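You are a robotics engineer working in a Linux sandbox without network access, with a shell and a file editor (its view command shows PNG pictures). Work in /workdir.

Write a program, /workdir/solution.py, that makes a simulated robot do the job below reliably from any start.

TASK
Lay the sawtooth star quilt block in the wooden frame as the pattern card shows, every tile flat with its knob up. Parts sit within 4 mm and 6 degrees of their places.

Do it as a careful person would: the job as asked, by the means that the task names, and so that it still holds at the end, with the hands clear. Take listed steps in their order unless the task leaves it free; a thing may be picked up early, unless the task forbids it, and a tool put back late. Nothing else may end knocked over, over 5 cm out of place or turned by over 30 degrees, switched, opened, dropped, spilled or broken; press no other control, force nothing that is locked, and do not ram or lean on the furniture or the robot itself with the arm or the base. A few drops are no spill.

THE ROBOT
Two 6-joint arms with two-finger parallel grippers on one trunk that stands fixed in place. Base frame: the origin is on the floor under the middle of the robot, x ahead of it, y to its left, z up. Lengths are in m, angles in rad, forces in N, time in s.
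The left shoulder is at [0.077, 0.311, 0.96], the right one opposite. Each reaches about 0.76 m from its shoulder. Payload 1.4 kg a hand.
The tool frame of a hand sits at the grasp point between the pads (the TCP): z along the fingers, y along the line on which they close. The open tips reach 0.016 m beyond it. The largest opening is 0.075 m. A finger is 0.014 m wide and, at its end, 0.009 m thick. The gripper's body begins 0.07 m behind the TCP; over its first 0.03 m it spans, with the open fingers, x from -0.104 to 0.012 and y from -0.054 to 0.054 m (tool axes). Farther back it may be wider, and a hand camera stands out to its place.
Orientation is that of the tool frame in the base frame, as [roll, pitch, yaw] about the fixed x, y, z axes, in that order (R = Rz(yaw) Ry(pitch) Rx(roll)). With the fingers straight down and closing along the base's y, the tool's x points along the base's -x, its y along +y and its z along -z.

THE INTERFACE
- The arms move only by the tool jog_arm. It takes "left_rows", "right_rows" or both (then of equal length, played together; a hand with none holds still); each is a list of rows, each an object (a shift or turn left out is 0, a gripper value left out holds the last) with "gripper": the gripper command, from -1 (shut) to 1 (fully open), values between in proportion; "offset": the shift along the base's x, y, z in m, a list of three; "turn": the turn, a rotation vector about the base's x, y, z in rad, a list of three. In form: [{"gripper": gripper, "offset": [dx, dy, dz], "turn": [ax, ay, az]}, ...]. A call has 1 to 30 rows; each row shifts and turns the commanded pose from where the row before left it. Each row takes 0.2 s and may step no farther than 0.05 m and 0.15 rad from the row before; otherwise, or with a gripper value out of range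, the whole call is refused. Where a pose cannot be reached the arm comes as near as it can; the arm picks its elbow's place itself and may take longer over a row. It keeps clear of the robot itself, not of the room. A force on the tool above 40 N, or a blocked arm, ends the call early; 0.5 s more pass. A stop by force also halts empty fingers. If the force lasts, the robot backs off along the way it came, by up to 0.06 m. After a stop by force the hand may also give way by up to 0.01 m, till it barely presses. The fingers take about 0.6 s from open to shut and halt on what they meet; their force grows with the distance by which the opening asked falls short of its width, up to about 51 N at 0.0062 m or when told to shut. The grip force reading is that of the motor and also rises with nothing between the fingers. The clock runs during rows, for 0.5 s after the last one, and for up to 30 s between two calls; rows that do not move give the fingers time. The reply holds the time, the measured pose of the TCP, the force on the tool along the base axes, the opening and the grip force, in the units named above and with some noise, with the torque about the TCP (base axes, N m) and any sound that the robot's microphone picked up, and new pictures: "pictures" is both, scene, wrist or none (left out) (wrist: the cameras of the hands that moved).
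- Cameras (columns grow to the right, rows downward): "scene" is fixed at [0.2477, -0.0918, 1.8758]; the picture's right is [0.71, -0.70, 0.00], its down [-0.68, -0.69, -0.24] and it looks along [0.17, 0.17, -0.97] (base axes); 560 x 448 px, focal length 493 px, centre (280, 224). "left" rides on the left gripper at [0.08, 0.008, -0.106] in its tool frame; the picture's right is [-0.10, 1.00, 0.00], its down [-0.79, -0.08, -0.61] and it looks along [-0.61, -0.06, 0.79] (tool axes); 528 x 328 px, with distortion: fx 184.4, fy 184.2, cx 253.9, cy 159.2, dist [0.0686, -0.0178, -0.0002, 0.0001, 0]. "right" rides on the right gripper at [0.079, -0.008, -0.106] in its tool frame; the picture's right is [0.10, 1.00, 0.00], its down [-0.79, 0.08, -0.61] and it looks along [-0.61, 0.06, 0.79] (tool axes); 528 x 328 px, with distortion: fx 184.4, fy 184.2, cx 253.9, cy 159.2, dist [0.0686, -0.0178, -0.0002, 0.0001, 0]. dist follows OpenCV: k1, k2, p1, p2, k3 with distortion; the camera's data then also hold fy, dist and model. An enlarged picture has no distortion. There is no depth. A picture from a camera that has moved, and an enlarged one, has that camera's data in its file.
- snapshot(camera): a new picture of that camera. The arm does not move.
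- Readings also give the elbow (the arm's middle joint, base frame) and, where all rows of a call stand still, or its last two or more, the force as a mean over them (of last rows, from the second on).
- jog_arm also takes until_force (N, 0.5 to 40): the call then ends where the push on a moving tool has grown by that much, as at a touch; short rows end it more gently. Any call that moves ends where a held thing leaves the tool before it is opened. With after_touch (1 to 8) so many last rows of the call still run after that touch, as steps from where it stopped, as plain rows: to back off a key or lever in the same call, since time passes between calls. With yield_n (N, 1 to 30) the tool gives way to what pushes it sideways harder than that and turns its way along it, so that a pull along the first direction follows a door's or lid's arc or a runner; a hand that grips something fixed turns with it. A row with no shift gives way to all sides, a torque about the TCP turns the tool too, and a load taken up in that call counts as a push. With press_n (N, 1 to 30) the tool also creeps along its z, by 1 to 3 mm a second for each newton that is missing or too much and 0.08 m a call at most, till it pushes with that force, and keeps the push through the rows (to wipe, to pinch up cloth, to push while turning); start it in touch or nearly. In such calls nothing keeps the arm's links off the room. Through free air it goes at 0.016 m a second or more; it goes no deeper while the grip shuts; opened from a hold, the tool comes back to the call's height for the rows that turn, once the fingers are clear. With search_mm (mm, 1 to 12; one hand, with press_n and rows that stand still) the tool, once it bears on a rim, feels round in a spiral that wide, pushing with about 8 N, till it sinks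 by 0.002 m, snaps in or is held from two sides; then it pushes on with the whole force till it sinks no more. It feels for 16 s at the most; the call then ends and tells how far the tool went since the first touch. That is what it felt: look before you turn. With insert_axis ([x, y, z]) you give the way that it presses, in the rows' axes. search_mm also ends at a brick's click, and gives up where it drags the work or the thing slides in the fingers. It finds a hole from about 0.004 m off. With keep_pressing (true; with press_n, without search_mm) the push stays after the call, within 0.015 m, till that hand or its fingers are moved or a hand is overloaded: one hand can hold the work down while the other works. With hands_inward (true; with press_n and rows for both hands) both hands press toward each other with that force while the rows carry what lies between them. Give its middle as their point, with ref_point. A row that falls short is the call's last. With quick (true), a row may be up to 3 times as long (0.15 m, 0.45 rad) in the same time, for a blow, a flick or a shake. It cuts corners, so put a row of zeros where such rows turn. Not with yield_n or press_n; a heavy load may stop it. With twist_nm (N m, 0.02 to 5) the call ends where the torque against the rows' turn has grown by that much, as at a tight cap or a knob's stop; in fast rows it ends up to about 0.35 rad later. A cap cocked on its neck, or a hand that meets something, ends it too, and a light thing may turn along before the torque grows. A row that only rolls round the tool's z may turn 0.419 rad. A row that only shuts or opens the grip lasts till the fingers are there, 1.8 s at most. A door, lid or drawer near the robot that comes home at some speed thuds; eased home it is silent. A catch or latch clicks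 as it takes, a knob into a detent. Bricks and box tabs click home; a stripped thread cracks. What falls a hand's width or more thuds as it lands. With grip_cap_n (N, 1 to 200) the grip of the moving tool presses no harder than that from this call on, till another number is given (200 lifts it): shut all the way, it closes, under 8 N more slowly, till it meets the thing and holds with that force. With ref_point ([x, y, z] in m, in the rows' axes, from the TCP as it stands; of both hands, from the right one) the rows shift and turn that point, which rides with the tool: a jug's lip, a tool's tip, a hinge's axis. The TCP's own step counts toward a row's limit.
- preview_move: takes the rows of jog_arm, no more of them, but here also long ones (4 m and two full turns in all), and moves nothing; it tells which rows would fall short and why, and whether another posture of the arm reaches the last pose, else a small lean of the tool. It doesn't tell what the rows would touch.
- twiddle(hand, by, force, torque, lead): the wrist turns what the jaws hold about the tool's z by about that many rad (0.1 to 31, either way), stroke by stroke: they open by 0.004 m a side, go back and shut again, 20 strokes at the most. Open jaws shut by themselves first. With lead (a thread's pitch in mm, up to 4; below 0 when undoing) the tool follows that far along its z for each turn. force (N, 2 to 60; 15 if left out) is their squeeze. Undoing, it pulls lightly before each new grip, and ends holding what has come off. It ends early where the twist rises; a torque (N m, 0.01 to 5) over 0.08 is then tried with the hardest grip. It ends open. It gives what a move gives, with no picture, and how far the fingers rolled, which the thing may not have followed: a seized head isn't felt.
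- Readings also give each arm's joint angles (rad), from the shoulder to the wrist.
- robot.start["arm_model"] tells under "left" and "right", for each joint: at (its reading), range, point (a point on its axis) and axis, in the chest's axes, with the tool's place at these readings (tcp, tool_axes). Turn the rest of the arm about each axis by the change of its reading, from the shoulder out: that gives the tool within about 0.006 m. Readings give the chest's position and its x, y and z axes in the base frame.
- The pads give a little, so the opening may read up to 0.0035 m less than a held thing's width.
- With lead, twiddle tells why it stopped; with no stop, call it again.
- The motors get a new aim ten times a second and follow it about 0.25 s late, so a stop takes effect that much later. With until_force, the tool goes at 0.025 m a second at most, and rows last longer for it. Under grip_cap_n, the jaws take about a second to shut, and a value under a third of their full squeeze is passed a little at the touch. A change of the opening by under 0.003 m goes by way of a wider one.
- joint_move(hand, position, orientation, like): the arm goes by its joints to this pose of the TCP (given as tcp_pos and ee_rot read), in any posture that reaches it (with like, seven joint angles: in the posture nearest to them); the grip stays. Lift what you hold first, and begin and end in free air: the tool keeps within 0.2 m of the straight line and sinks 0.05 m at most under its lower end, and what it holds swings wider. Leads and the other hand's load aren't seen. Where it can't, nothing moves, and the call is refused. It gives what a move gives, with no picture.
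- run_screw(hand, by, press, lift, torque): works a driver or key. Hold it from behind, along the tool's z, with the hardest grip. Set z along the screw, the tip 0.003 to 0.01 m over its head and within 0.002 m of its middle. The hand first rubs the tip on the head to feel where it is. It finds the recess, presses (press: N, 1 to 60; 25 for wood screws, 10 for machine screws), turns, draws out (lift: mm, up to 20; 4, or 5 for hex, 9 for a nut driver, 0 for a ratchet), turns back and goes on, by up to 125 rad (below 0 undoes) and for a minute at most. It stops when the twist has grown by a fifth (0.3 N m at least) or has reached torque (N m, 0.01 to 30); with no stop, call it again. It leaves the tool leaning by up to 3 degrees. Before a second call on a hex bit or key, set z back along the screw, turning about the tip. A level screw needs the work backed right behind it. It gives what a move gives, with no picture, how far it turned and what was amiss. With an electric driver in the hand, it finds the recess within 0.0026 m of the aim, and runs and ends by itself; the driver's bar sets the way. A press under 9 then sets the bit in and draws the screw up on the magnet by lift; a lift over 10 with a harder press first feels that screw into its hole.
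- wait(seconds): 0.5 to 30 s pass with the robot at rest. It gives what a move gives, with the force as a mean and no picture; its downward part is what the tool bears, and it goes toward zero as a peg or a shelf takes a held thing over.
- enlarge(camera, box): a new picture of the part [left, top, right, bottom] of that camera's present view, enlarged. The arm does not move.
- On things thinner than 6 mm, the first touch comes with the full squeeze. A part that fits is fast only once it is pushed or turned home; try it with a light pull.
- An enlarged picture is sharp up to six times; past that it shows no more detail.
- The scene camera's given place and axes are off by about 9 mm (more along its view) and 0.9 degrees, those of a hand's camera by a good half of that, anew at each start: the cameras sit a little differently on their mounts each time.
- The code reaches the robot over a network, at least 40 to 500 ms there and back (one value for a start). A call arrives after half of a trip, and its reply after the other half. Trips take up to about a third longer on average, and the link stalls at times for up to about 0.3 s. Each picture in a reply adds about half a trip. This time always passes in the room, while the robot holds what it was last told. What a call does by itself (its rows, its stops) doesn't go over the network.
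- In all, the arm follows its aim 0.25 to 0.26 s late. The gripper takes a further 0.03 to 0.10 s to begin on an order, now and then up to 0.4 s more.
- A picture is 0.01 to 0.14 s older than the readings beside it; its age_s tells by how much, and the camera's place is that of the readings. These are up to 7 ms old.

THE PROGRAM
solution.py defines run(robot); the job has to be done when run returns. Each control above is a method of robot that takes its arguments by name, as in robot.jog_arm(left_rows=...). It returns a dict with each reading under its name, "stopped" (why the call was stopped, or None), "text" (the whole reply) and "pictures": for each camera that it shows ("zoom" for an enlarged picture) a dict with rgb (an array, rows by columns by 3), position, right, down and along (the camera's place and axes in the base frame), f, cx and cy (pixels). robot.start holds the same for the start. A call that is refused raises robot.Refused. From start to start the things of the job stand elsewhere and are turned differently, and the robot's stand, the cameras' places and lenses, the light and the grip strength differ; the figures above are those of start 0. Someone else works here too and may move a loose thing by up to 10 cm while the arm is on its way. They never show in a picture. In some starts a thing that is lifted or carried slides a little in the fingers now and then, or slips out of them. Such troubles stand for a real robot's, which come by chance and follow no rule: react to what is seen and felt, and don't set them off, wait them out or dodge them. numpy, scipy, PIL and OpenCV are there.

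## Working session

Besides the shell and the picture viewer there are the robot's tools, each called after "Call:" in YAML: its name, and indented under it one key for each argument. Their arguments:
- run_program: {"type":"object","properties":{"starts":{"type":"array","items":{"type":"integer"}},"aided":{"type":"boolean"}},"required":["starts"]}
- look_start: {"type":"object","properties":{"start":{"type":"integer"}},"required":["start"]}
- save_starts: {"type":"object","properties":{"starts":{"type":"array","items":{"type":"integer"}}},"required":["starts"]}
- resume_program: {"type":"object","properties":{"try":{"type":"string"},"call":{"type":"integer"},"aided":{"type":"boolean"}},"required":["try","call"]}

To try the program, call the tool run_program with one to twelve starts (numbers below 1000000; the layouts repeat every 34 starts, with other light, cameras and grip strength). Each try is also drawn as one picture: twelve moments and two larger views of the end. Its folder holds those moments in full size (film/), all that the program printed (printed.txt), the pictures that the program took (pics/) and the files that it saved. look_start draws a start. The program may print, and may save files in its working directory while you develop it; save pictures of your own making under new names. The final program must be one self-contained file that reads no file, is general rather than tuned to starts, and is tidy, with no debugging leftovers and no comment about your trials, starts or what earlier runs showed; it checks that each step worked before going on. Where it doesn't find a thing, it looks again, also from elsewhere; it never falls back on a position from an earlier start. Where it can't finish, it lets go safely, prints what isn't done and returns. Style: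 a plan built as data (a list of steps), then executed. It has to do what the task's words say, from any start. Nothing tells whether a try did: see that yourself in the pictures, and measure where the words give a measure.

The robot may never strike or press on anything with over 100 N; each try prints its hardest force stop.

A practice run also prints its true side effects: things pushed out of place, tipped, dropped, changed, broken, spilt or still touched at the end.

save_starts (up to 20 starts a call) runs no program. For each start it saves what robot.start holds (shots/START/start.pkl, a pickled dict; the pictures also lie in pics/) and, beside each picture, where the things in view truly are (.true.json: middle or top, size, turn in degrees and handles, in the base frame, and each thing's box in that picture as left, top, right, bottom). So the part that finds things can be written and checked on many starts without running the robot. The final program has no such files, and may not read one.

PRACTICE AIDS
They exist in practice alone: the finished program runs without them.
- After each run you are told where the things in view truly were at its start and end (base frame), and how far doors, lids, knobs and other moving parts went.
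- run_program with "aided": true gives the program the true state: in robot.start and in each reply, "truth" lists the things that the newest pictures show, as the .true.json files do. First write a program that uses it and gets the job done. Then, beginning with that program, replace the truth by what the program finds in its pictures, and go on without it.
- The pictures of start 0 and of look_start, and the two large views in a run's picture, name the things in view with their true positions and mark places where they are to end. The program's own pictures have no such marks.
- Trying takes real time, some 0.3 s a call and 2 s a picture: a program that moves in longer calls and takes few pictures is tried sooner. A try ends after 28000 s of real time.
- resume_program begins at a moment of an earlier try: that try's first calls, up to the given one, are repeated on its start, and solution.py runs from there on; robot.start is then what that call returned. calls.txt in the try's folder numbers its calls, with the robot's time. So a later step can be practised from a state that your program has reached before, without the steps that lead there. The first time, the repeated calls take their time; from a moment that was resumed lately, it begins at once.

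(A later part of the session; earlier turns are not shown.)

```bash
cd /workdir; ls -R runs/003_start0; cat runs/003_start0/calls.txt; cut -c1-700 runs/003_start0/printed.txt | head -60
```

```text
runs/003_start0:
calls.txt
film
film.png
out.pkl
pics
printed.txt
solution.py

runs/003_start0/film:
00_0s.png
01_0s.png
02_0s.png
03_5s.png
04_5s.png
05_5s.png
06_5s.png
07_5s.png
08_5s.png
09_5s.png
10_5s.png
11_5s.png

runs/003_start0/pics:
000_left.json
000_left.png
000_right.json
000_right.png
000_scene.json
000_scene.png
001_zoom.json
001_zoom.png
002_zoom.json
002_zoom.png
003_zoom.json
003_zoom.png
004_zoom.json
004_zoom.png
005_left.json
005_left.png
006_zoom.json
006_zoom.png
1 0.1 s enlarge
2 0.3 s enlarge
3 0.5 s enlarge
4 0.7 s enlarge
5 3.3 s jog_arm
6 3.5 s enlarge
7 3.7 s preview_move
8 5.3 s wait
['Refused', '_answer', '_n', 'start']
/workdir/runs/003_start0 2 3.13.15 (main, Aug  5 2026, 12:25:43) [GCC 15.3.0]
3.34 times; it has an f, cx and cy of its own 1.1114416122436523
{'position': array([ 0.2477, -0.0918,  1.8758]), 'right': array([ 0.7123, -0.7019,  0.    ]), 'down': array([-0.6806, -0.6906, -0.2447]), 'along': array([ 0.1718,  0.1743, -0.9696]), 'f': 1646.7, 'cx': 239.9, 'cy': 153.8, 'age_s': 0.066, 'rgb': (448, 560, 3)}
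{'position': array([ 0.2477, -0.0918,  1.8758]), 'right': array([ 0.7123, -0.7019,  0.    ]), 'down': array([-0.6806, -0.6906, -0.2447]), 'along': array([ 0.1718,  0.1743, -0.9696]), 'f': 2758.3, 'cx': -336.0, 'cy': -201.6, 'age_s': 0.055, 'rgb': (448, 560, 3)}
{'position': array([0.1852, 0.4644, 1.0701]), 'right': array([ 0.0807,  0.9966, -0.0207]), 'down': array([ 0.8065, -0.0531,  0.589 ]), 'along': array([ 0.5858, -0.0643, -0.8079]), 'f': 341.0, 'cx': 263.7, 'cy': 162.6, 'age_s': 0.044, 'rgb': (328, 528, 3)}
{'position': array([0.1852, 0.4644, 1.0701]), 'right': array([ 0.0808,  0.9966, -0.0207]), 'down': array([ 0.8065, -0.0531,  0.589 ]), 'along': array([ 0.5858, -0.0643, -0.8079]), 'f': 191.9, 'cx': 255.5, 'cy': 159.5, 'age_s': 0.024, 'rgb': (328, 528, 3)}
time_s: 3.3
left_tcp_pos: [0.4284, 0.0657, 0.8851]
left_ee_rot: [-3.107, 0.021, 3.135]
left_ft_force: [-3.1, 1.0, -0.8]
left_moment: [0.05, -0.05, -0.03]
left_gripper_width: 0.0148
left_finger_force: 0.1
left_joint angles: [0.51, 0.827, 0.0, 1.033, 1.246, 1.55, 0.503]
left_elbow: [0.2452, 0.1956, 1.1372]
right_tcp_pos: [0.2597, -0.4638, 1.014]
right_ee_rot: [-3.136, -0.008, 3.128]
right_ft_force: [0.2, 0.1, 0.1]
right_moment: [0.02, 0.01, 0.0]
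right_gripper_width: 0.075
right_finger_force: 0.1
right_joint angles: [-0.588, 0.094, 0.0, 1.593, 1.459, 1.58, -0.574]
right_elbow: [0.0982, -0.327, 1.2234]
left joints allow a turn about the tool's z of: [2.618, -1.571]
chest position: [-0.0, 0.0, 0.96]
chest axes: [[1.0, 0.0, 0.0], [0.0, 1.0, 0.0], [0.0, 0.0, 1.0]] 4.159594535827637
{'position': array([0.3447, 0.0773, 0.9931]), 'right': array([ 0.0975,  0.9949, -0.0256]), 'down': array([ 0.7853, -0.0611,  0.6162]), 'along': array([ 0.6114, -0.0801, -0.7872]), 'f': 281.7, 'cx': 262.4, 'cy': 206.2, 'age_s': 0.035, 'rgb': (328, 528, 3)}
{'stopped': None, 'text': 'left hand would fall short: row 1 (row 1: joint 4 at its end (1 is at the shoulder); short by 0.327 m and 0.0 rad; no clear posture reaches the last pose from here)', 'left hand would fall short': 'row 1 (row 1: joint 4 at its end (1 is at the shoulder); short by 0.327 m and 0.0 rad; no clear posture reaches the last pose from here)', 'truth': [{'name': 'quilt block frame', 'centre': [0.42, 0.06, 0.755], 'size': [0.216, 0.216, 0.015], 'yaw': -90.0, 'tilt': 0, 'foot_top_z': [0.748, 0.763]}, {'name': 'square tile', 'centre': [0.402, 0.397, 0.76], 'size': [0.044, 0.044, 0.024], 'yaw': 10.0, 'tilt': 0, 'foot_top_z': [0.748, 0.772]}, {'name': 'square tile', 'centre': [0
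{'stopped': None, 'text': 'time_s: 5.3\nleft_tcp_pos: [0.4232, 0.0675, 0.8863]\nleft_ee_rot: [-3.119, -0.002, -3.138]\nleft_ft_force: [-2.8, 1.9, -0.8]\nleft_mean force: [-3.46, 1.99, -0.52]\nleft_moment: [0.0, -0.04, 0.0]\nleft_gripper_width: 0.0148\nleft_finger_force: 0.1\nleft_joint angles: [0.511, 0.829, 0.0, 1.03, 1.274, 1.55, 0.515]\nleft_elbow: [0.2486, 0.1949, 1.1393]\nright_tcp_pos: [0.2597, -0.4638, 1.014]\nright_ee_rot: [-3.136, -0.008, 3.128]\nright_ft_force: [-0.8, 0.3, -0.4]\nright_mean force: [-0.08, -0.05, 0.01]\nright_moment: [0.01, -0.01, 0.03]\nright_gripper_width: 0.075\nright_finger_force: 0.0\nright_joint angles: [-0.588, 0.094, 0.0, 1.593, 1.459, 1.58, -0.574]\nright_e
```

```bash
cd /workdir; cat > mont.py <<'EOF'
import sys,cv2,numpy as np
def mont(files,out,cols=3,scale=1.0):
    ims=[cv2.imread(f) if isinstance(f,str) else f for f in files]
    ims=[cv2.resize(i,None,fx=scale,fy=scale,interpolation=cv2.INTER_CUBIC if scale>1 else cv2.INTER_AREA) for i in ims]
    H=max(i.shape[0] for i in ims);W=max(i.shape[1] for i in ims)
    rows=(len(ims)+cols-1)//cols
    M=np.zeros((rows*H,cols*W,3),np.uint8)
    for k,i in enumerate(ims):
        M[k//cols*H:k//cols*H+i.shape[0],k%cols*W:k%cols*W+i.shape[1]]=i
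        if isinstance(files[k],str): cv2.putText(M,files[k].split('/')[-1][:-4],(k%cols*W+3,k//cols*H+14),0,0.5,(0,0,255),1)
    cv2.imwrite(out,M)
if __name__=='__main__':
    mont(sys.argv[3:],'v/a.png',int(sys.argv[1]),float(sys.argv[2]))
EOF
python3 mont.py 2 1.5 runs/003_start0/pics/00{1,2,6}_zoom.png runs/003_start0/pics/005_left.png
```

```text
(no output)
```

View /workdir/v/a.png

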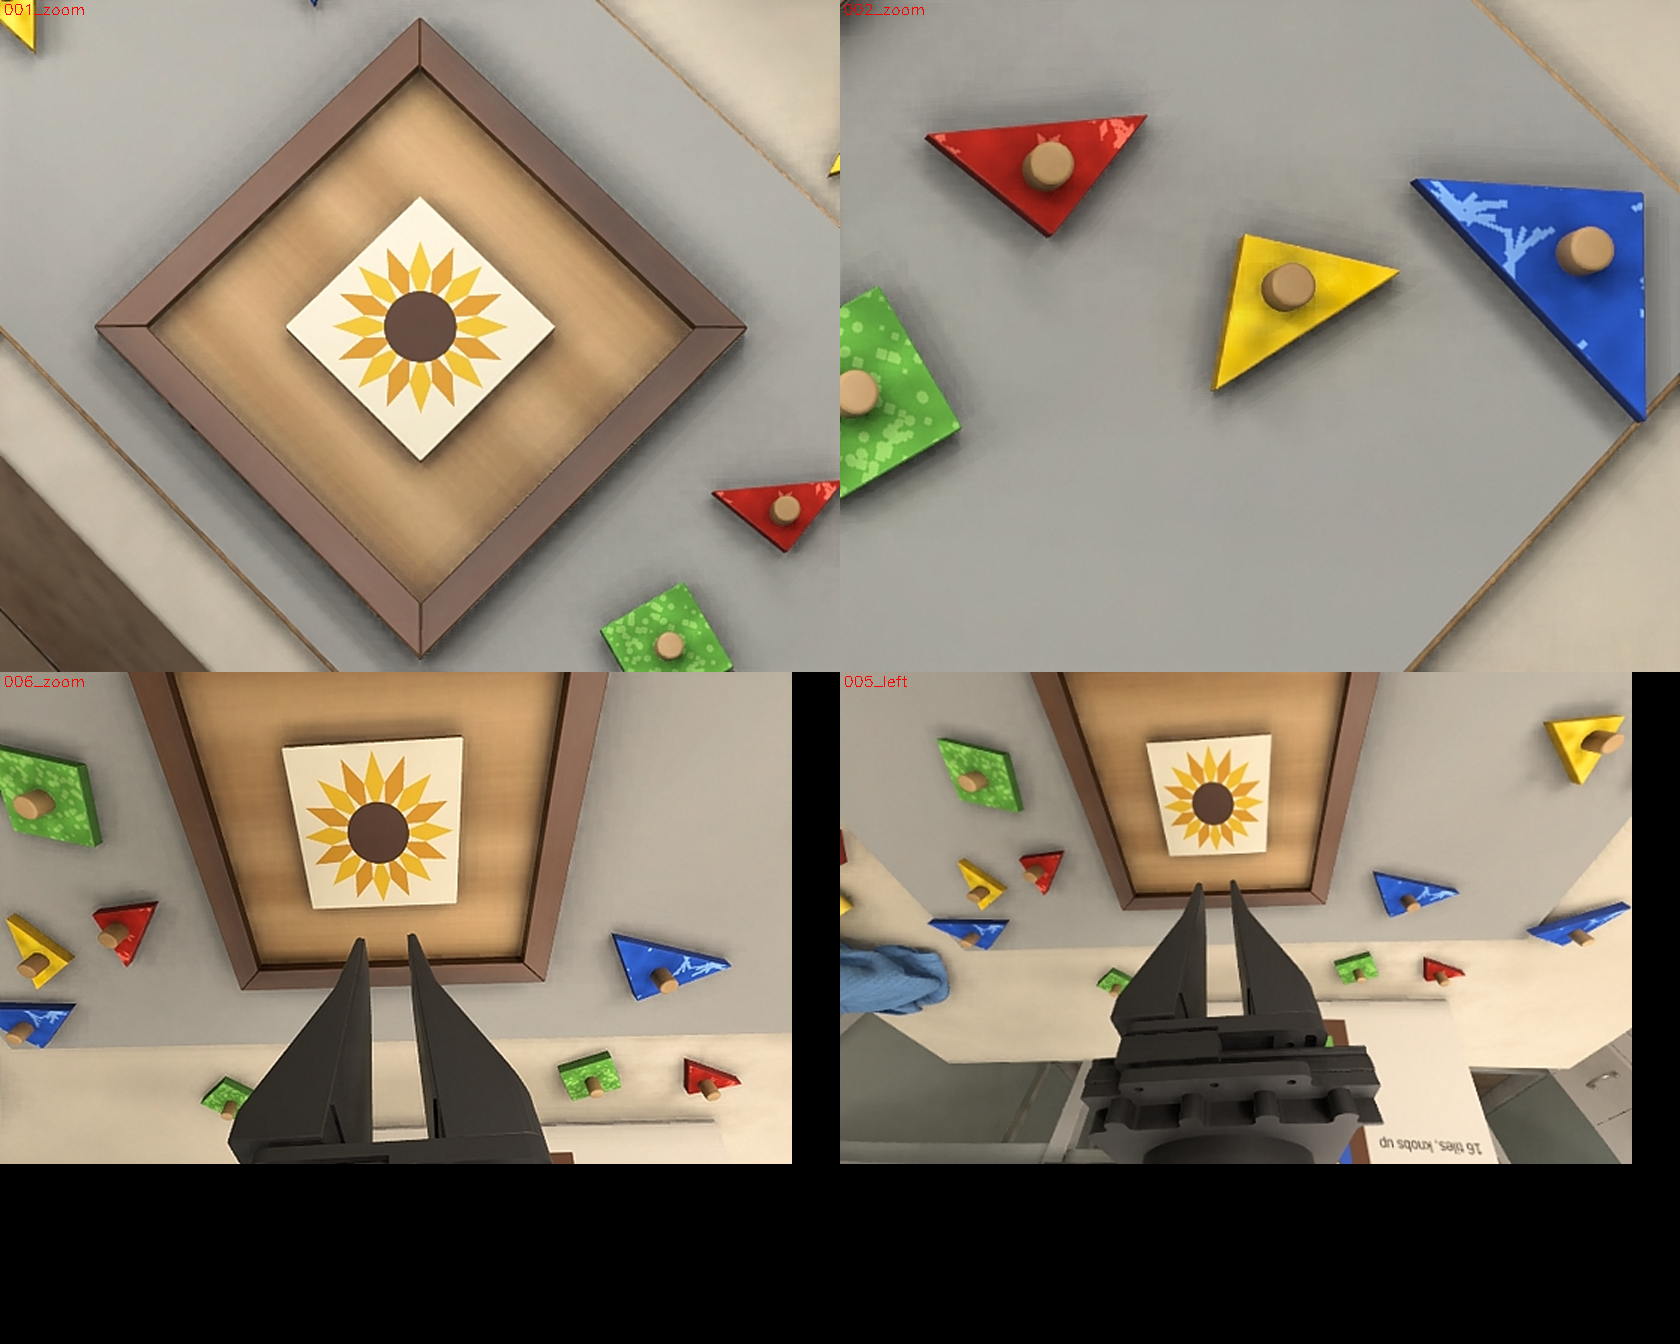

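```bash
cd /workdir; cat > dev.py <<'EOF'
import numpy as np, pickle, time
from scipy.spatial.transform import Rotation as Rot
np.set_printoptions(precision=4,suppress=True,linewidth=200)
def Rz(a): return Rot.from_rotvec([0,0,a]).as_matrix()
DOWN=np.diag([-1.,1.,-1.])
class Log:
    def __init__(s,robot):
        s.r=robot; s.log=[('start',{},robot.start)]; s.last=robot.start; s.start=robot.start; s.Refused=robot.Refused
    def __getattr__(s,n):
        def f(**k):
            r=getattr(s.r,n)(**k); s.log.append((n,k,r))
            if 'left_tcp_pos' in r: s.last=r
            return r
        return f
    def save(s): pickle.dump(s.log,open('log.pkl','wb'))
class Arm:
    def __init__(s,robot,side):
        s.r=robot; s.side=side
        s.p,s.R=s.read()
    def read(s):
        r=s.r.last
        return np.array(r[s.side+'_tcp_pos']),Rot.from_euler('xyz',r[s.side+'_ee_rot']).as_matrix()
    def go(s,p,R=None,grip=None,step=0.03,rstep=0.12,still=0,**kw):
        R=s.R if R is None else R
        d=np.array(p)-s.p; w=Rot.from_matrix(R@s.R.T).as_rotvec()
        n=max(1,int(np.ceil(max(np.linalg.norm(d)/step,np.linalg.norm(w)/rstep))))
        row={'offset':(d/n).tolist(),'turn':(w/n).tolist()}
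        if grip is not None: row['gripper']=grip
        rows=[row]*n+[{}]*still
        while rows:
            r=s.r.jog_arm(**{s.side+'_rows':rows[:30]},**kw); rows=rows[30:]
        s.p,s.R=np.array(p,float),R
        return r
    def err(s):
        p,R=s.read()
        return (p-s.p)*1000, np.degrees(Rot.from_matrix(R@s.R.T).as_rotvec())
EOF
cat > solution.py <<'EOF'
import sys; sys.path.insert(0,'/workdir')
from dev import *
np.set_printoptions(precision=2)
def run(robot):
    robot=Log(robot); a=Arm(robot,'left')
    def show(t):
        print(t, robot.last['time_s'], *a.err(), robot.last['left_ft_force'], robot.last['left_joint angles'])
    a.go([0.44,0.06,0.87],DOWN,grip=-0.6); show('go')
    for i in range(6): robot.wait(seconds=0.5); show('wait')
    for d in ([1,0,0],[0,1,0],[0,0,1]):
        for s in (1,1,1,1,-1,-1,-1,-1,-5,5):
            a.go(a.p+np.array(d)*s*0.001); show(f'step {d} {s}')
            a.go(a.p,still=3); show('   still')
    for s in (1,1,1,-1,-1,-1):
        a.go(a.p,Rz(np.radians(s))@a.R); show(f'turn {s}')
        a.go(a.p,still=3); show('   still')
    for p,yaw in (([0.40,0.06,0.92],0),([0.42,0.06,0.85],0),([0.46,0.06,0.80],0),([0.42,0.12,0.86],0.8),([0.42,0.0,0.86],-0.8),([0.38,0.02,0.86],-2.0),([0.42,0.06,0.86],-1.4)):
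        a.go(p,Rz(yaw)@DOWN,still=8); show('view')
        robot.enlarge(camera='left',box=[110,0,410,186])
    a.go([0.42,0.12,0.88],DOWN)
    for p,yaw in (([0.532,0.246,0.80],0),([0.532,0.246,0.80],1.0),([0.532,0.246,0.80],-1.0),([0.406,0.311,0.80],0),([0.406,0.311,0.80],1.2),([0.402,0.397,0.80],0),([0.402,0.397,0.80],1.0)):
        a.go(p,Rz(yaw)@DOWN,still=8,grip=0); show('view')
        robot.enlarge(camera='left',box=[164,50,344,162])
    robot.save()
    print('\n'*3+' '*3000)
EOF
```

```text
(no output)
```

Call:
run_program:
  starts: [0]

```text
start 0: the program ran to its end; ended at 153 s after 108 calls; force stops 0; side effects: none; picture: runs/004_start0/film.png
truly, at the start (base frame, m): quilt block frame middle [0.42, 0.06, 0.755], turned -90.0 degrees; square tile middle [0.402, 0.397, 0.76], turned 10.0 degrees; square tile middle [0.395, -0.123, 0.76], turned -106.0 degrees; square tile middle [0.652, 0.231, 0.752], turned 115.0 degrees; square tile middle [0.678, -0.104, 0.752], turned -46.0 degrees; large triangle tile middle [0.588, 0.434, 0.754], turned -72.0 degrees; large triangle tile middle [0.315, -0.288, 0.759], turned -79.0 degrees; large triangle tile middle [0.532, 0.246, 0.76], turned -107.0 degrees; large triangle tile middle [0.567, -0.236, 0.76], turned -93.0 degrees; small triangle tile middle [0.309, 0.403, 0.76], turned -18.0 degrees; small triangle tile middle [0.643, -0.014, 0.752], turned 152.0 degrees; small triangle tile middle [0.406, 0.311, 0.76], turned 2.0 degrees; small triangle tile middle [0.496, -0.199, 0.76], turned -58.0 degrees; small triangle tile middle [0.485, -0.108, 0.76], turned -175.0 degrees; small triangle tile middle [0.647, 0.337, 0.752], turned -71.0 degrees; small triangle tile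 middle [0.44, -0.327, 0.752], turned -37.0 degrees
truly, at the end (base frame, m): quilt block frame middle [0.42, 0.06, 0.755], turned -90.0 degrees; square tile middle [0.402, 0.397, 0.76], turned 10.0 degrees; square tile middle [0.395, -0.123, 0.76], turned -106.0 degrees; square tile middle [0.652, 0.231, 0.752], turned 115.0 degrees; square tile middle [0.678, -0.104, 0.752], turned -46.0 degrees; large triangle tile middle [0.588, 0.434, 0.754], turned -72.0 degrees; large triangle tile middle [0.315, -0.288, 0.759], turned -79.0 degrees; large triangle tile middle [0.532, 0.246, 0.76], turned -107.0 degrees; large triangle tile middle [0.567, -0.236, 0.76], turned -93.0 degrees; small triangle tile middle [0.309, 0.403, 0.76], turned -18.0 degrees; small triangle tile middle [0.643, -0.014, 0.752], turned 152.0 degrees; small triangle tile middle [0.406, 0.311, 0.76], turned 2.0 degrees; small triangle tile middle [0.496, -0.199, 0.76], turned -58.0 degrees; small triangle tile middle [0.485, -0.108, 0.76], turned -175.0 degrees; small triangle tile middle [0.647, 0.337, 0.752], turned -71.0 degrees; small triangle tile middle [0.44, -0.327, 0.752], turned -37.0 degrees
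```

```bash
cd /workdir; cut -c1-200 runs/004_start0/printed.txt | grep -v '^ *$'; python3 mont.py 3 1 runs/004_start0/pics/*zoom.png
```

```text
go 3.7 [ 4.7 -3.3  6. ] [-2.12 -1.98 -1.22] [-3.5, 1.5, -0.8] [0.511, 0.92, 0.0, 0.902, 1.274, 1.555, 0.492]
wait 4.8 [ 0.1 -1.2  7.1] [-1.47 -0.79 -0.85] [-4.3, 2.1, -0.2] [0.513, 0.92, 0.0, 0.897, 1.299, 1.555, 0.499]
wait 6.0 [ 0.2 -1.2  7.1] [-1.47 -0.91 -0.85] [-3.0, 2.5, -0.2] [0.513, 0.92, 0.0, 0.897, 1.299, 1.555, 0.499]
wait 7.1 [ 0.3 -1.3  7.1] [-1.47 -0.91 -0.85] [-2.4, 2.5, -0.7] [0.513, 0.922, 0.0, 0.897, 1.299, 1.555, 0.499]
wait 8.2 [ 0.4 -1.3  7.2] [-1.47 -0.91 -0.85] [-2.6, 2.4, -0.9] [0.513, 0.922, 0.0, 0.897, 1.299, 1.555, 0.499]
wait 9.3 [ 0.4 -1.3  7.2] [-1.47 -0.91 -0.85] [-3.4, 2.0, -0.9] [0.513, 0.922, 0.0, 0.895, 1.299, 1.555, 0.499]
wait 10.4 [ 0.5 -1.4  7.2] [-1.47 -0.91 -0.85] [-3.1, 3.2, -0.7] [0.513, 0.922, 0.0, 0.895, 1.299, 1.555, 0.499]
step [1, 0, 0] 1 11.3 [ 0.4 -2.1  8.6] [-1.59 -1.08 -0.79] [-4.2, 1.4, -1.5] [0.513, 0.923, 0.0, 0.887, 1.302, 1.555, 0.499]
   still 12.7 [ 0.3 -2.   8.5] [-1.53 -1.02 -0.79] [-3.4, 1.7, -1.4] [0.513, 0.925, 0.0, 0.887, 1.304, 1.555, 0.499]
step [1, 0, 0] 1 13.7 [ 0.7 -2.   8.2] [-1.53 -1.02 -0.79] [-4.1, 3.4, -0.3] [0.511, 0.93, 0.0, 0.873, 1.309, 1.555, 0.499]
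   still 15.1 [ 0.7 -2.   8.2] [-1.53 -1.02 -0.79] [-3.7, 2.5, -1.0] [0.511, 0.932, 0.0, 0.873, 1.309, 1.555, 0.499]
step [1, 0, 0] 1 15.9 [ 1.5 -2.7  8.3] [-1.59 -1.08 -0.74] [-2.5, 1.6, -1.4] [0.511, 0.939, 0.0, 0.859, 1.314, 1.557, 0.499]
   still 17.3 [ 1.2 -2.8  8.4] [-1.53 -1.08 -0.68] [-2.8, 2.7, -1.5] [0.511, 0.939, 0.0, 0.857, 1.314, 1.557, 0.499]
step [1, 0, 0] 1 18.2 [ 0.9 -2.7  8.2] [-1.53 -1.08 -0.68] [-3.7, 2.5, -1.4] [0.511, 0.944, 0.0, 0.852, 1.318, 1.557, 0.499]
   still 19.6 [ 0.8 -2.7  8.2] [-1.47 -0.96 -0.73] [-3.6, 1.9, -0.2] [0.511, 0.944, 0.0, 0.85, 1.319, 1.557, 0.499]
step [1, 0, 0] -1 20.4 [ 1.9 -2.9  8.2] [-1.53 -1.08 -0.68] [-1.6, 0.8, 0.5] [0.511, 0.944, 0.0, 0.85, 1.318, 1.557, 0.499]
   still 21.9 [ 2.  -2.9  8.2] [-1.53 -1.08 -0.68] [-1.6, 2.6, -0.4] [0.511, 0.944, 0.0, 0.85, 1.318, 1.557, 0.499]
step [1, 0, 0] -1 22.7 [ 2.6 -3.4  8.2] [-1.59 -1.08 -0.74] [-0.8, 0.8, 0.7] [0.513, 0.944, 0.0, 0.85, 1.318, 1.557, 0.499]
   still 24.1 [ 2.6 -3.4  8.1] [-1.59 -1.08 -0.74] [-0.9, 1.3, -0.3] [0.513, 0.944, 0.0, 0.85, 1.318, 1.557, 0.499]
step [1, 0, 0] -1 24.9 [ 3.7 -3.6  8.1] [-1.59 -1.08 -0.79] [-0.1, 0.1, 0.3] [0.513, 0.944, 0.0, 0.85, 1.318, 1.557, 0.499]
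   still 26.4 [ 3.6 -3.5  8. ] [-1.53 -1.08 -0.74] [0.4, -0.1, 1.0] [0.513, 0.944, 0.0, 0.85, 1.318, 1.557, 0.499]
step [1, 0, 0] -1 27.3 [ 3.4 -3.2  6.4] [-1.41 -0.79 -0.79] [0.6, -1.2, 0.8] [0.513, 0.944, 0.0, 0.855, 1.318, 1.557, 0.499]
   still 28.9 [ 3.4 -3.   6.2] [-1.41 -0.79 -0.79] [1.0, 0.0, 0.5] [0.513, 0.944, 0.0, 0.857, 1.318, 1.557, 0.499]
step [1, 0, 0] -5 29.7 [-0.3  1.  -2.1] [-0.31  1.21 -0.72] [2.2, -1.9, 1.2] [0.515, 0.944, 0.0, 0.895, 1.316, 1.557, 0.503]
   still 31.1 [-2.   1.6 -3.1] [-0.08  1.49 -0.66] [2.6, -0.9, 0.3] [0.515, 0.944, 0.0, 0.902, 1.316, 1.557, 0.503]
step [1, 0, 0] 5 32.0 [-3.5  0.6  0. ] [-0.49  0.8  -0.6 ] [-3.3, 1.0, -0.7] [0.513, 0.944, 0.0, 0.887, 1.318, 1.557, 0.503]
   still 33.4 [-3.4  0.5  0.1] [-0.49  0.8  -0.6 ] [-2.6, 2.2, -0.9] [0.513, 0.944, 0.0, 0.887, 1.318, 1.557, 0.503]
step [0, 1, 0] 1 34.2 [-2.9 -0.3  0. ] [-0.49  0.69 -0.49] [-0.5, 1.4, 0.3] [0.513, 0.944, 0.0, 0.887, 1.318, 1.557, 0.503]
   still 35.7 [-2.9 -0.3  0.1] [-0.49  0.69 -0.49] [-0.7, 1.0, -0.9] [0.513, 0.944, 0.0, 0.887, 1.318, 1.557, 0.503]
step [0, 1, 0] 1 36.5 [-2.5 -1.1  0.1] [-0.49  0.69 -0.49] [-0.3, 0.2, 0.4] [0.511, 0.944, 0.0, 0.887, 1.318, 1.557, 0.503]
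   still 37.9 [-2.5 -1.1  0.2] [-0.49  0.69 -0.49] [-1.1, 0.8, 0.1] [0.511, 0.944, 0.0, 0.887, 1.318, 1.557, 0.503]
step [0, 1, 0] 1 38.8 [-2.2 -1.6  0.1] [-0.49  0.58 -0.49] [0.9, 0.7, 0.6] [0.511, 0.944, 0.0, 0.887, 1.316, 1.557, 0.503]
   still 40.2 [-2.1 -1.5  0.1] [-0.49  0.57 -0.43] [0.6, -0.6, 0.2] [0.511, 0.944, 0.0, 0.887, 1.316, 1.557, 0.503]
step [0, 1, 0] 1 41.0 [-2.  -2.1  0.1] [-0.49  0.57 -0.43] [0.1, 0.1, 0.1] [0.51, 0.944, 0.0, 0.887, 1.316, 1.557, 0.503]
   still 42.4 [-2.  -2.2  0.1] [-0.49  0.57 -0.43] [-0.4, -0.6, -0.7] [0.51, 0.944, 0.0, 0.887, 1.316, 1.557, 0.503]
step [0, 1, 0] -1 43.3 [-2.  -1.2  0.1] [-0.49  0.57 -0.43] [-0.1, -0.3, 0.5] [0.51, 0.944, 0.0, 0.887, 1.316, 1.557, 0.503]
   still 44.7 [-2.  -1.2  0.1] [-0.49  0.57 -0.43] [0.6, 0.4, -0.1] [0.51, 0.944, 0.0, 0.887, 1.316, 1.557, 0.503]
step [0, 1, 0] -1 45.5 [-2.4 -0.6  0. ] [-0.49  0.69 -0.49] [-0.1, 0.1, 0.1] [0.511, 0.944, 0.0, 0.887, 1.316, 1.557, 0.503]
   still 47.0 [-2.3 -0.6  0.1] [-0.49  0.69 -0.49] [-0.4, 0.0, 0.2] [0.511, 0.944, 0.0, 0.887, 1.316, 1.557, 0.503]
step [0, 1, 0] -1 47.8 [-2.5  0.1  0.1] [-0.49  0.58 -0.49] [-0.1, 0.9, -0.5] [0.511, 0.944, 0.0, 0.887, 1.316, 1.557, 0.503]
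   still 49.2 [-2.5 -0.1  0.1] [-0.49  0.58 -0.49] [-0.9, 0.9, -0.4] [0.513, 0.944, 0.0, 0.885, 1.316, 1.557, 0.503]
step [0, 1, 0] -1 50.1 [-3.1  0.3  0.1] [-0.49  0.69 -0.6 ] [-1.1, 1.8, -0.7] [0.513, 0.944, 0.0, 0.885, 1.318, 1.557, 0.504]
   still 51.5 [-3.   0.3  0.2] [-0.49  0.58 -0.6 ] [-1.9, 1.4, 0.0] [0.513, 0.944, 0.0, 0.885, 1.318, 1.557, 0.504]
step [0, 1, 0] -5 52.4 [0.7 2.3 4.4] [-1.01 -0.34 -0.5 ] [-3.6, 2.8, -1.3] [0.515, 0.946, 0.0, 0.864, 1.319, 1.557, 0.506]
   still 53.8 [0.7 2.  4.4] [-1.01 -0.34 -0.5 ] [-3.7, 1.1, -0.6] [0.517, 0.946, 0.0, 0.864, 1.319, 1.557, 0.506]
step [0, 1, 0] 5 54.6 [ 1.5 -2.4  4.5] [-1.12 -0.4  -0.38] [-0.3, -0.1, 0.0] [0.513, 0.946, 0.0, 0.864, 1.318, 1.559, 0.506]
   still 56.0 [ 1.5 -2.3  4.5] [-1.12 -0.4  -0.38] [-0.6, 0.2, 0.4] [0.513, 0.946, 0.0, 0.864, 1.318, 1.559, 0.506]
step [0, 0, 1] 1 56.9 [ 1.4 -2.2  3.5] [-1.01 -0.4  -0.38] [-0.7, 0.2, -0.4] [0.513, 0.946, 0.0, 0.864, 1.318, 1.559, 0.506]
   still 58.3 [ 1.4 -2.2  3.5] [-1.01 -0.4  -0.38] [-0.9, 0.2, -0.9] [0.513, 0.946, 0.0, 0.864, 1.318, 1.559, 0.506]
step [0, 0, 1] 1 59.1 [ 1.3 -2.1  2.5] [-1.01 -0.34 -0.38] [-0.4, 0.3, 0.0] [0.513, 0.946, 0.0, 0.864, 1.319, 1.559, 0.506]
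   still 60.5 [ 1.3 -2.1  2.5] [-1.01 -0.34 -0.38] [-0.9, 0.7, 0.7] [0.513, 0.946, 0.0, 0.864, 1.319, 1.559, 0.506]
step [0, 0, 1] 1 61.4 [ 1.2 -2.   1.6] [-1.01 -0.34 -0.38] [-1.3, 0.3, 0.1] [0.513, 0.946, 0.0, 0.864, 1.319, 1.559, 0.506]
   still 62.8 [ 1.3 -2.   1.6] [-1.01 -0.34 -0.38] [-1.0, 1.1, -0.7] [0.513, 0.946, 0.0, 0.864, 1.319, 1.559, 0.506]
step [0, 0, 1] 1 63.6 [ 1.2 -1.9  0.7] [-1.01 -0.34 -0.38] [-1.3, 0.0, -1.1] [0.513, 0.946, 0.0, 0.864, 1.319, 1.559, 0.506]
   still 65.1 [ 1.2 -2.   0.7] [-1.01 -0.34 -0.38] [-1.7, 0.2, -0.3] [0.513, 0.946, 0.0, 0.862, 1.321, 1.559, 0.506]
step [0, 0, 1] -1 65.9 [ 1.4 -2.   1.7] [-1.01 -0.34 -0.38] [-1.5, 1.0, -0.7] [0.513, 0.946, 0.0, 0.862, 1.319, 1.559, 0.506]
   still 67.3 [ 1.4 -2.   1.7] [-1.01 -0.34 -0.38] [-1.1, 1.1, 0.3] [0.513, 0.946, 0.0, 0.862, 1.319, 1.559, 0.506]
step [0, 0, 1] -1 68.2 [ 1.5 -2.1  2.6] [-1.01 -0.4  -0.38] [-1.3, 0.3, 0.1] [0.513, 0.946, 0.0, 0.862, 1.319, 1.559, 0.506]
   still 69.6 [ 1.5 -2.1  2.6] [-1.01 -0.4  -0.38] [-0.8, -0.1, 0.2] [0.513, 0.946, 0.0, 0.862, 1.319, 1.559, 0.506]
step [0, 0, 1] -1 70.4 [ 1.7 -2.1  3.6] [-1.01 -0.4  -0.38] [0.0, 0.2, -0.6] [0.513, 0.946, 0.0, 0.862, 1.319, 1.559, 0.506]
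   still 71.9 [ 1.7 -2.1  3.5] [-1.01 -0.4  -0.38] [0.0, 0.2, -0.5] [0.513, 0.946, 0.0, 0.862, 1.319, 1.559, 0.506]
step [0, 0, 1] -1 72.7 [ 1.8 -2.2  4.4] [-1.01 -0.4  -0.38] [-1.3, 0.7, 0.0] [0.513, 0.946, 0.0, 0.862, 1.318, 1.559, 0.506]
   still 74.1 [ 1.8 -2.2  4.4] [-1.01 -0.4  -0.38] [-0.4, -1.0, -0.3] [0.513, 0.946, 0.0, 0.862, 1.318, 1.559, 0.506]
step [0, 0, 1] -5 75.0 [ 1.3 -2.   8.4] [-1.01 -0.28 -0.38] [0.9, -0.9, 0.2] [0.513, 0.946, 0.0, 0.866, 1.316, 1.559, 0.506]
   still 76.4 [ 0.3 -1.4  7.3] [-0.78 -0.11 -0.44] [1.0, -1.1, 0.4] [0.513, 0.946, 0.0, 0.871, 1.316, 1.559, 0.506]
step [0, 0, 1] 5 77.2 [-0.1 -1.4  2.4] [-0.78  0.   -0.44] [-0.5, 1.2, 0.2] [0.513, 0.946, 0.0, 0.871, 1.318, 1.559, 0.506]
   still 78.7 [-0.1 -1.3  2.4] [-0.78  0.   -0.44] [-0.6, 0.2, 0.5] [0.513, 0.946, 0.0, 0.871, 1.318, 1.559, 0.506]
turn 1 79.5 [ 0.1 -1.6  2.4] [-0.78 -0.01 -0.79] [0.9, 0.4, 0.0] [0.513, 0.946, 0.0, 0.871, 1.318, 1.559, 0.517]
   still 81.0 [ 0.1 -1.6  2.4] [-0.78 -0.01 -0.74] [0.5, -0.2, 1.0] [0.513, 0.946, 0.0, 0.871, 1.318, 1.559, 0.518]
turn 1 81.8 [ 0.4 -1.8  2.4] [-0.78 -0.02 -1.11] [1.8, -1.2, 0.8] [0.513, 0.946, 0.0, 0.871, 1.318, 1.559, 0.527]
   still 83.2 [ 0.3 -1.9  2.3] [-0.84 -0.02 -0.82] [3.2, -0.9, 0.6] [0.513, 0.946, 0.0, 0.871, 1.318, 1.559, 0.534]
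turn 1 84.1 [ 0.4 -2.2  2.2] [-0.78 -0.03 -1.19] [1.9, -1.4, 1.2] [0.511, 0.946, 0.0, 0.873, 1.316, 1.559, 0.545]
   still 85.5 [ 0.3 -2.3  2.2] [-0.78 -0.03 -0.9 ] [1.8, -1.0, 1.3] [0.511, 0.946, 0.0, 0.873, 1.316, 1.559, 0.548]
turn -1 86.3 [ 0.2 -2.1  2. ] [-0.73  0.09 -0.02] [0.6, 0.2, 0.0] [0.511, 0.946, 0.0, 0.873, 1.318, 1.559, 0.548]
   still 87.8 [ 0.1 -2.1  2. ] [-0.73  0.09 -0.02] [0.9, -0.2, 1.1] [0.511, 0.946, 0.0, 0.873, 1.318, 1.559, 0.548]
turn -1 88.6 [-0.1 -2.2  2. ] [-0.72  0.1   0.93] [-0.7, -0.3, 0.6] [0.513, 0.946, 0.0, 0.873, 1.318, 1.559, 0.546]
   still 90.0 [ 0.  -2.4  2. ] [-0.72  0.1   0.93] [-0.6, -0.8, -0.8] [0.513, 0.946, 0.0, 0.873, 1.318, 1.559, 0.545]
turn -1 90.8 [-0.3 -2.2  2. ] [-0.72  0.11  1.18] [0.2, 0.6, 0.3] [0.513, 0.946, 0.0, 0.873, 1.318, 1.559, 0.534]
   still 92.3 [-0.3 -2.1  2. ] [-0.72  0.11  0.89] [-0.3, 0.8, 0.6] [0.513, 0.946, 0.0, 0.873, 1.318, 1.559, 0.531]
view 95.1 [ 6.  -3.  -7.3] [-0.78  0.   -0.49] [2.8, -1.4, -0.4] [0.553, 0.78, 0.0, 1.009, 1.344, 1.559, 0.545]
view 98.1 [-1.6 -3.7 12.9] [-0.89 -0.23  0.2 ] [0.0, -0.5, 0.9] [0.539, 0.846, 0.0, 1.091, 1.194, 1.559, 0.543]
view 101.1 [-5.8 -2.1  9.2] [-0.44  0.51  0.72] [-3.5, 2.7, 0.0] [0.501, 1.073, 0.0, 0.885, 1.189, 1.56, 0.513]
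view 105.0 [-5.6 -1.4 -7.4] [ 0.26  2.13 -1.25] [2.8, -0.3, -0.3] [0.368, 0.663, 0.0, 1.454, 1.059, 1.562, 1.147]
view 110.2 [ 2.6 -2.7  9.6] [-1.73 -0.86  1.1 ] [-3.9, 3.1, 0.1] [0.698, 1.14, 0.0, 0.51, 1.463, 1.559, -0.08]
view 114.8 [ -4.    4.5 -10.8] [1.38 2.12 1.24] [2.5, -2.4, 0.1] [0.808, 0.756, 0.0, 1.311, 1.121, 1.56, -1.171]
view 118.4 [ 2.  -4.2  6. ] [-1.55 -1.16 -0.99] [-1.3, 2.3, -1.2] [0.66, 0.803, 0.0, 1.148, 1.155, 1.562, -0.757]
view 125.4 [ 4.2 -0.9  8.9] [-0.42 -1.61  0.77] [-3.3, 0.0, 0.0] [0.103, 1.182, 0.0, 0.668, 1.264, 1.567, 0.117]
view 129.7 [ -8.1  -2.6 -14.3] [-0.06  2.82 -1.26] [4.0, -0.8, -0.6] [0.04, 1.096, 0.0, 0.941, 1.155, 1.567, 1.018]
view 135.5 [ -7.5   2.6 -14.1] [0.37 2.89 1.15] [4.8, -1.2, -0.1] [0.176, 1.145, 0.0, 0.845, 1.203, 1.567, -0.803]
view 139.7 [-5.  -2.  -6.4] [-0.07  2.52 -1.18] [2.7, -0.4, -0.4] [-0.021, 0.667, 0.0, 1.714, 0.805, 1.571, -0.042]
view 144.1 [-5.2 -1.9 -6.1] [-0.42  2.18 -1.07] [1.9, 0.8, -0.9] [-0.138, 0.585, 0.0, 1.85, 0.747, 1.571, 1.044]
view 148.6 [ 3.  -2.6  5.7] [ 0.38 -1.2   0.61] [-2.3, -0.5, 1.0] [-0.239, 0.634, 0.0, 1.7, 0.785, 1.573, -0.227]
view 152.8 [ 2.8 -0.8  1.3] [ 0.15  0.01 -1.11] [1.9, 0.5, -0.2] [-0.344, 0.635, 0.0, 1.721, 0.784, 1.574, 0.637]
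```

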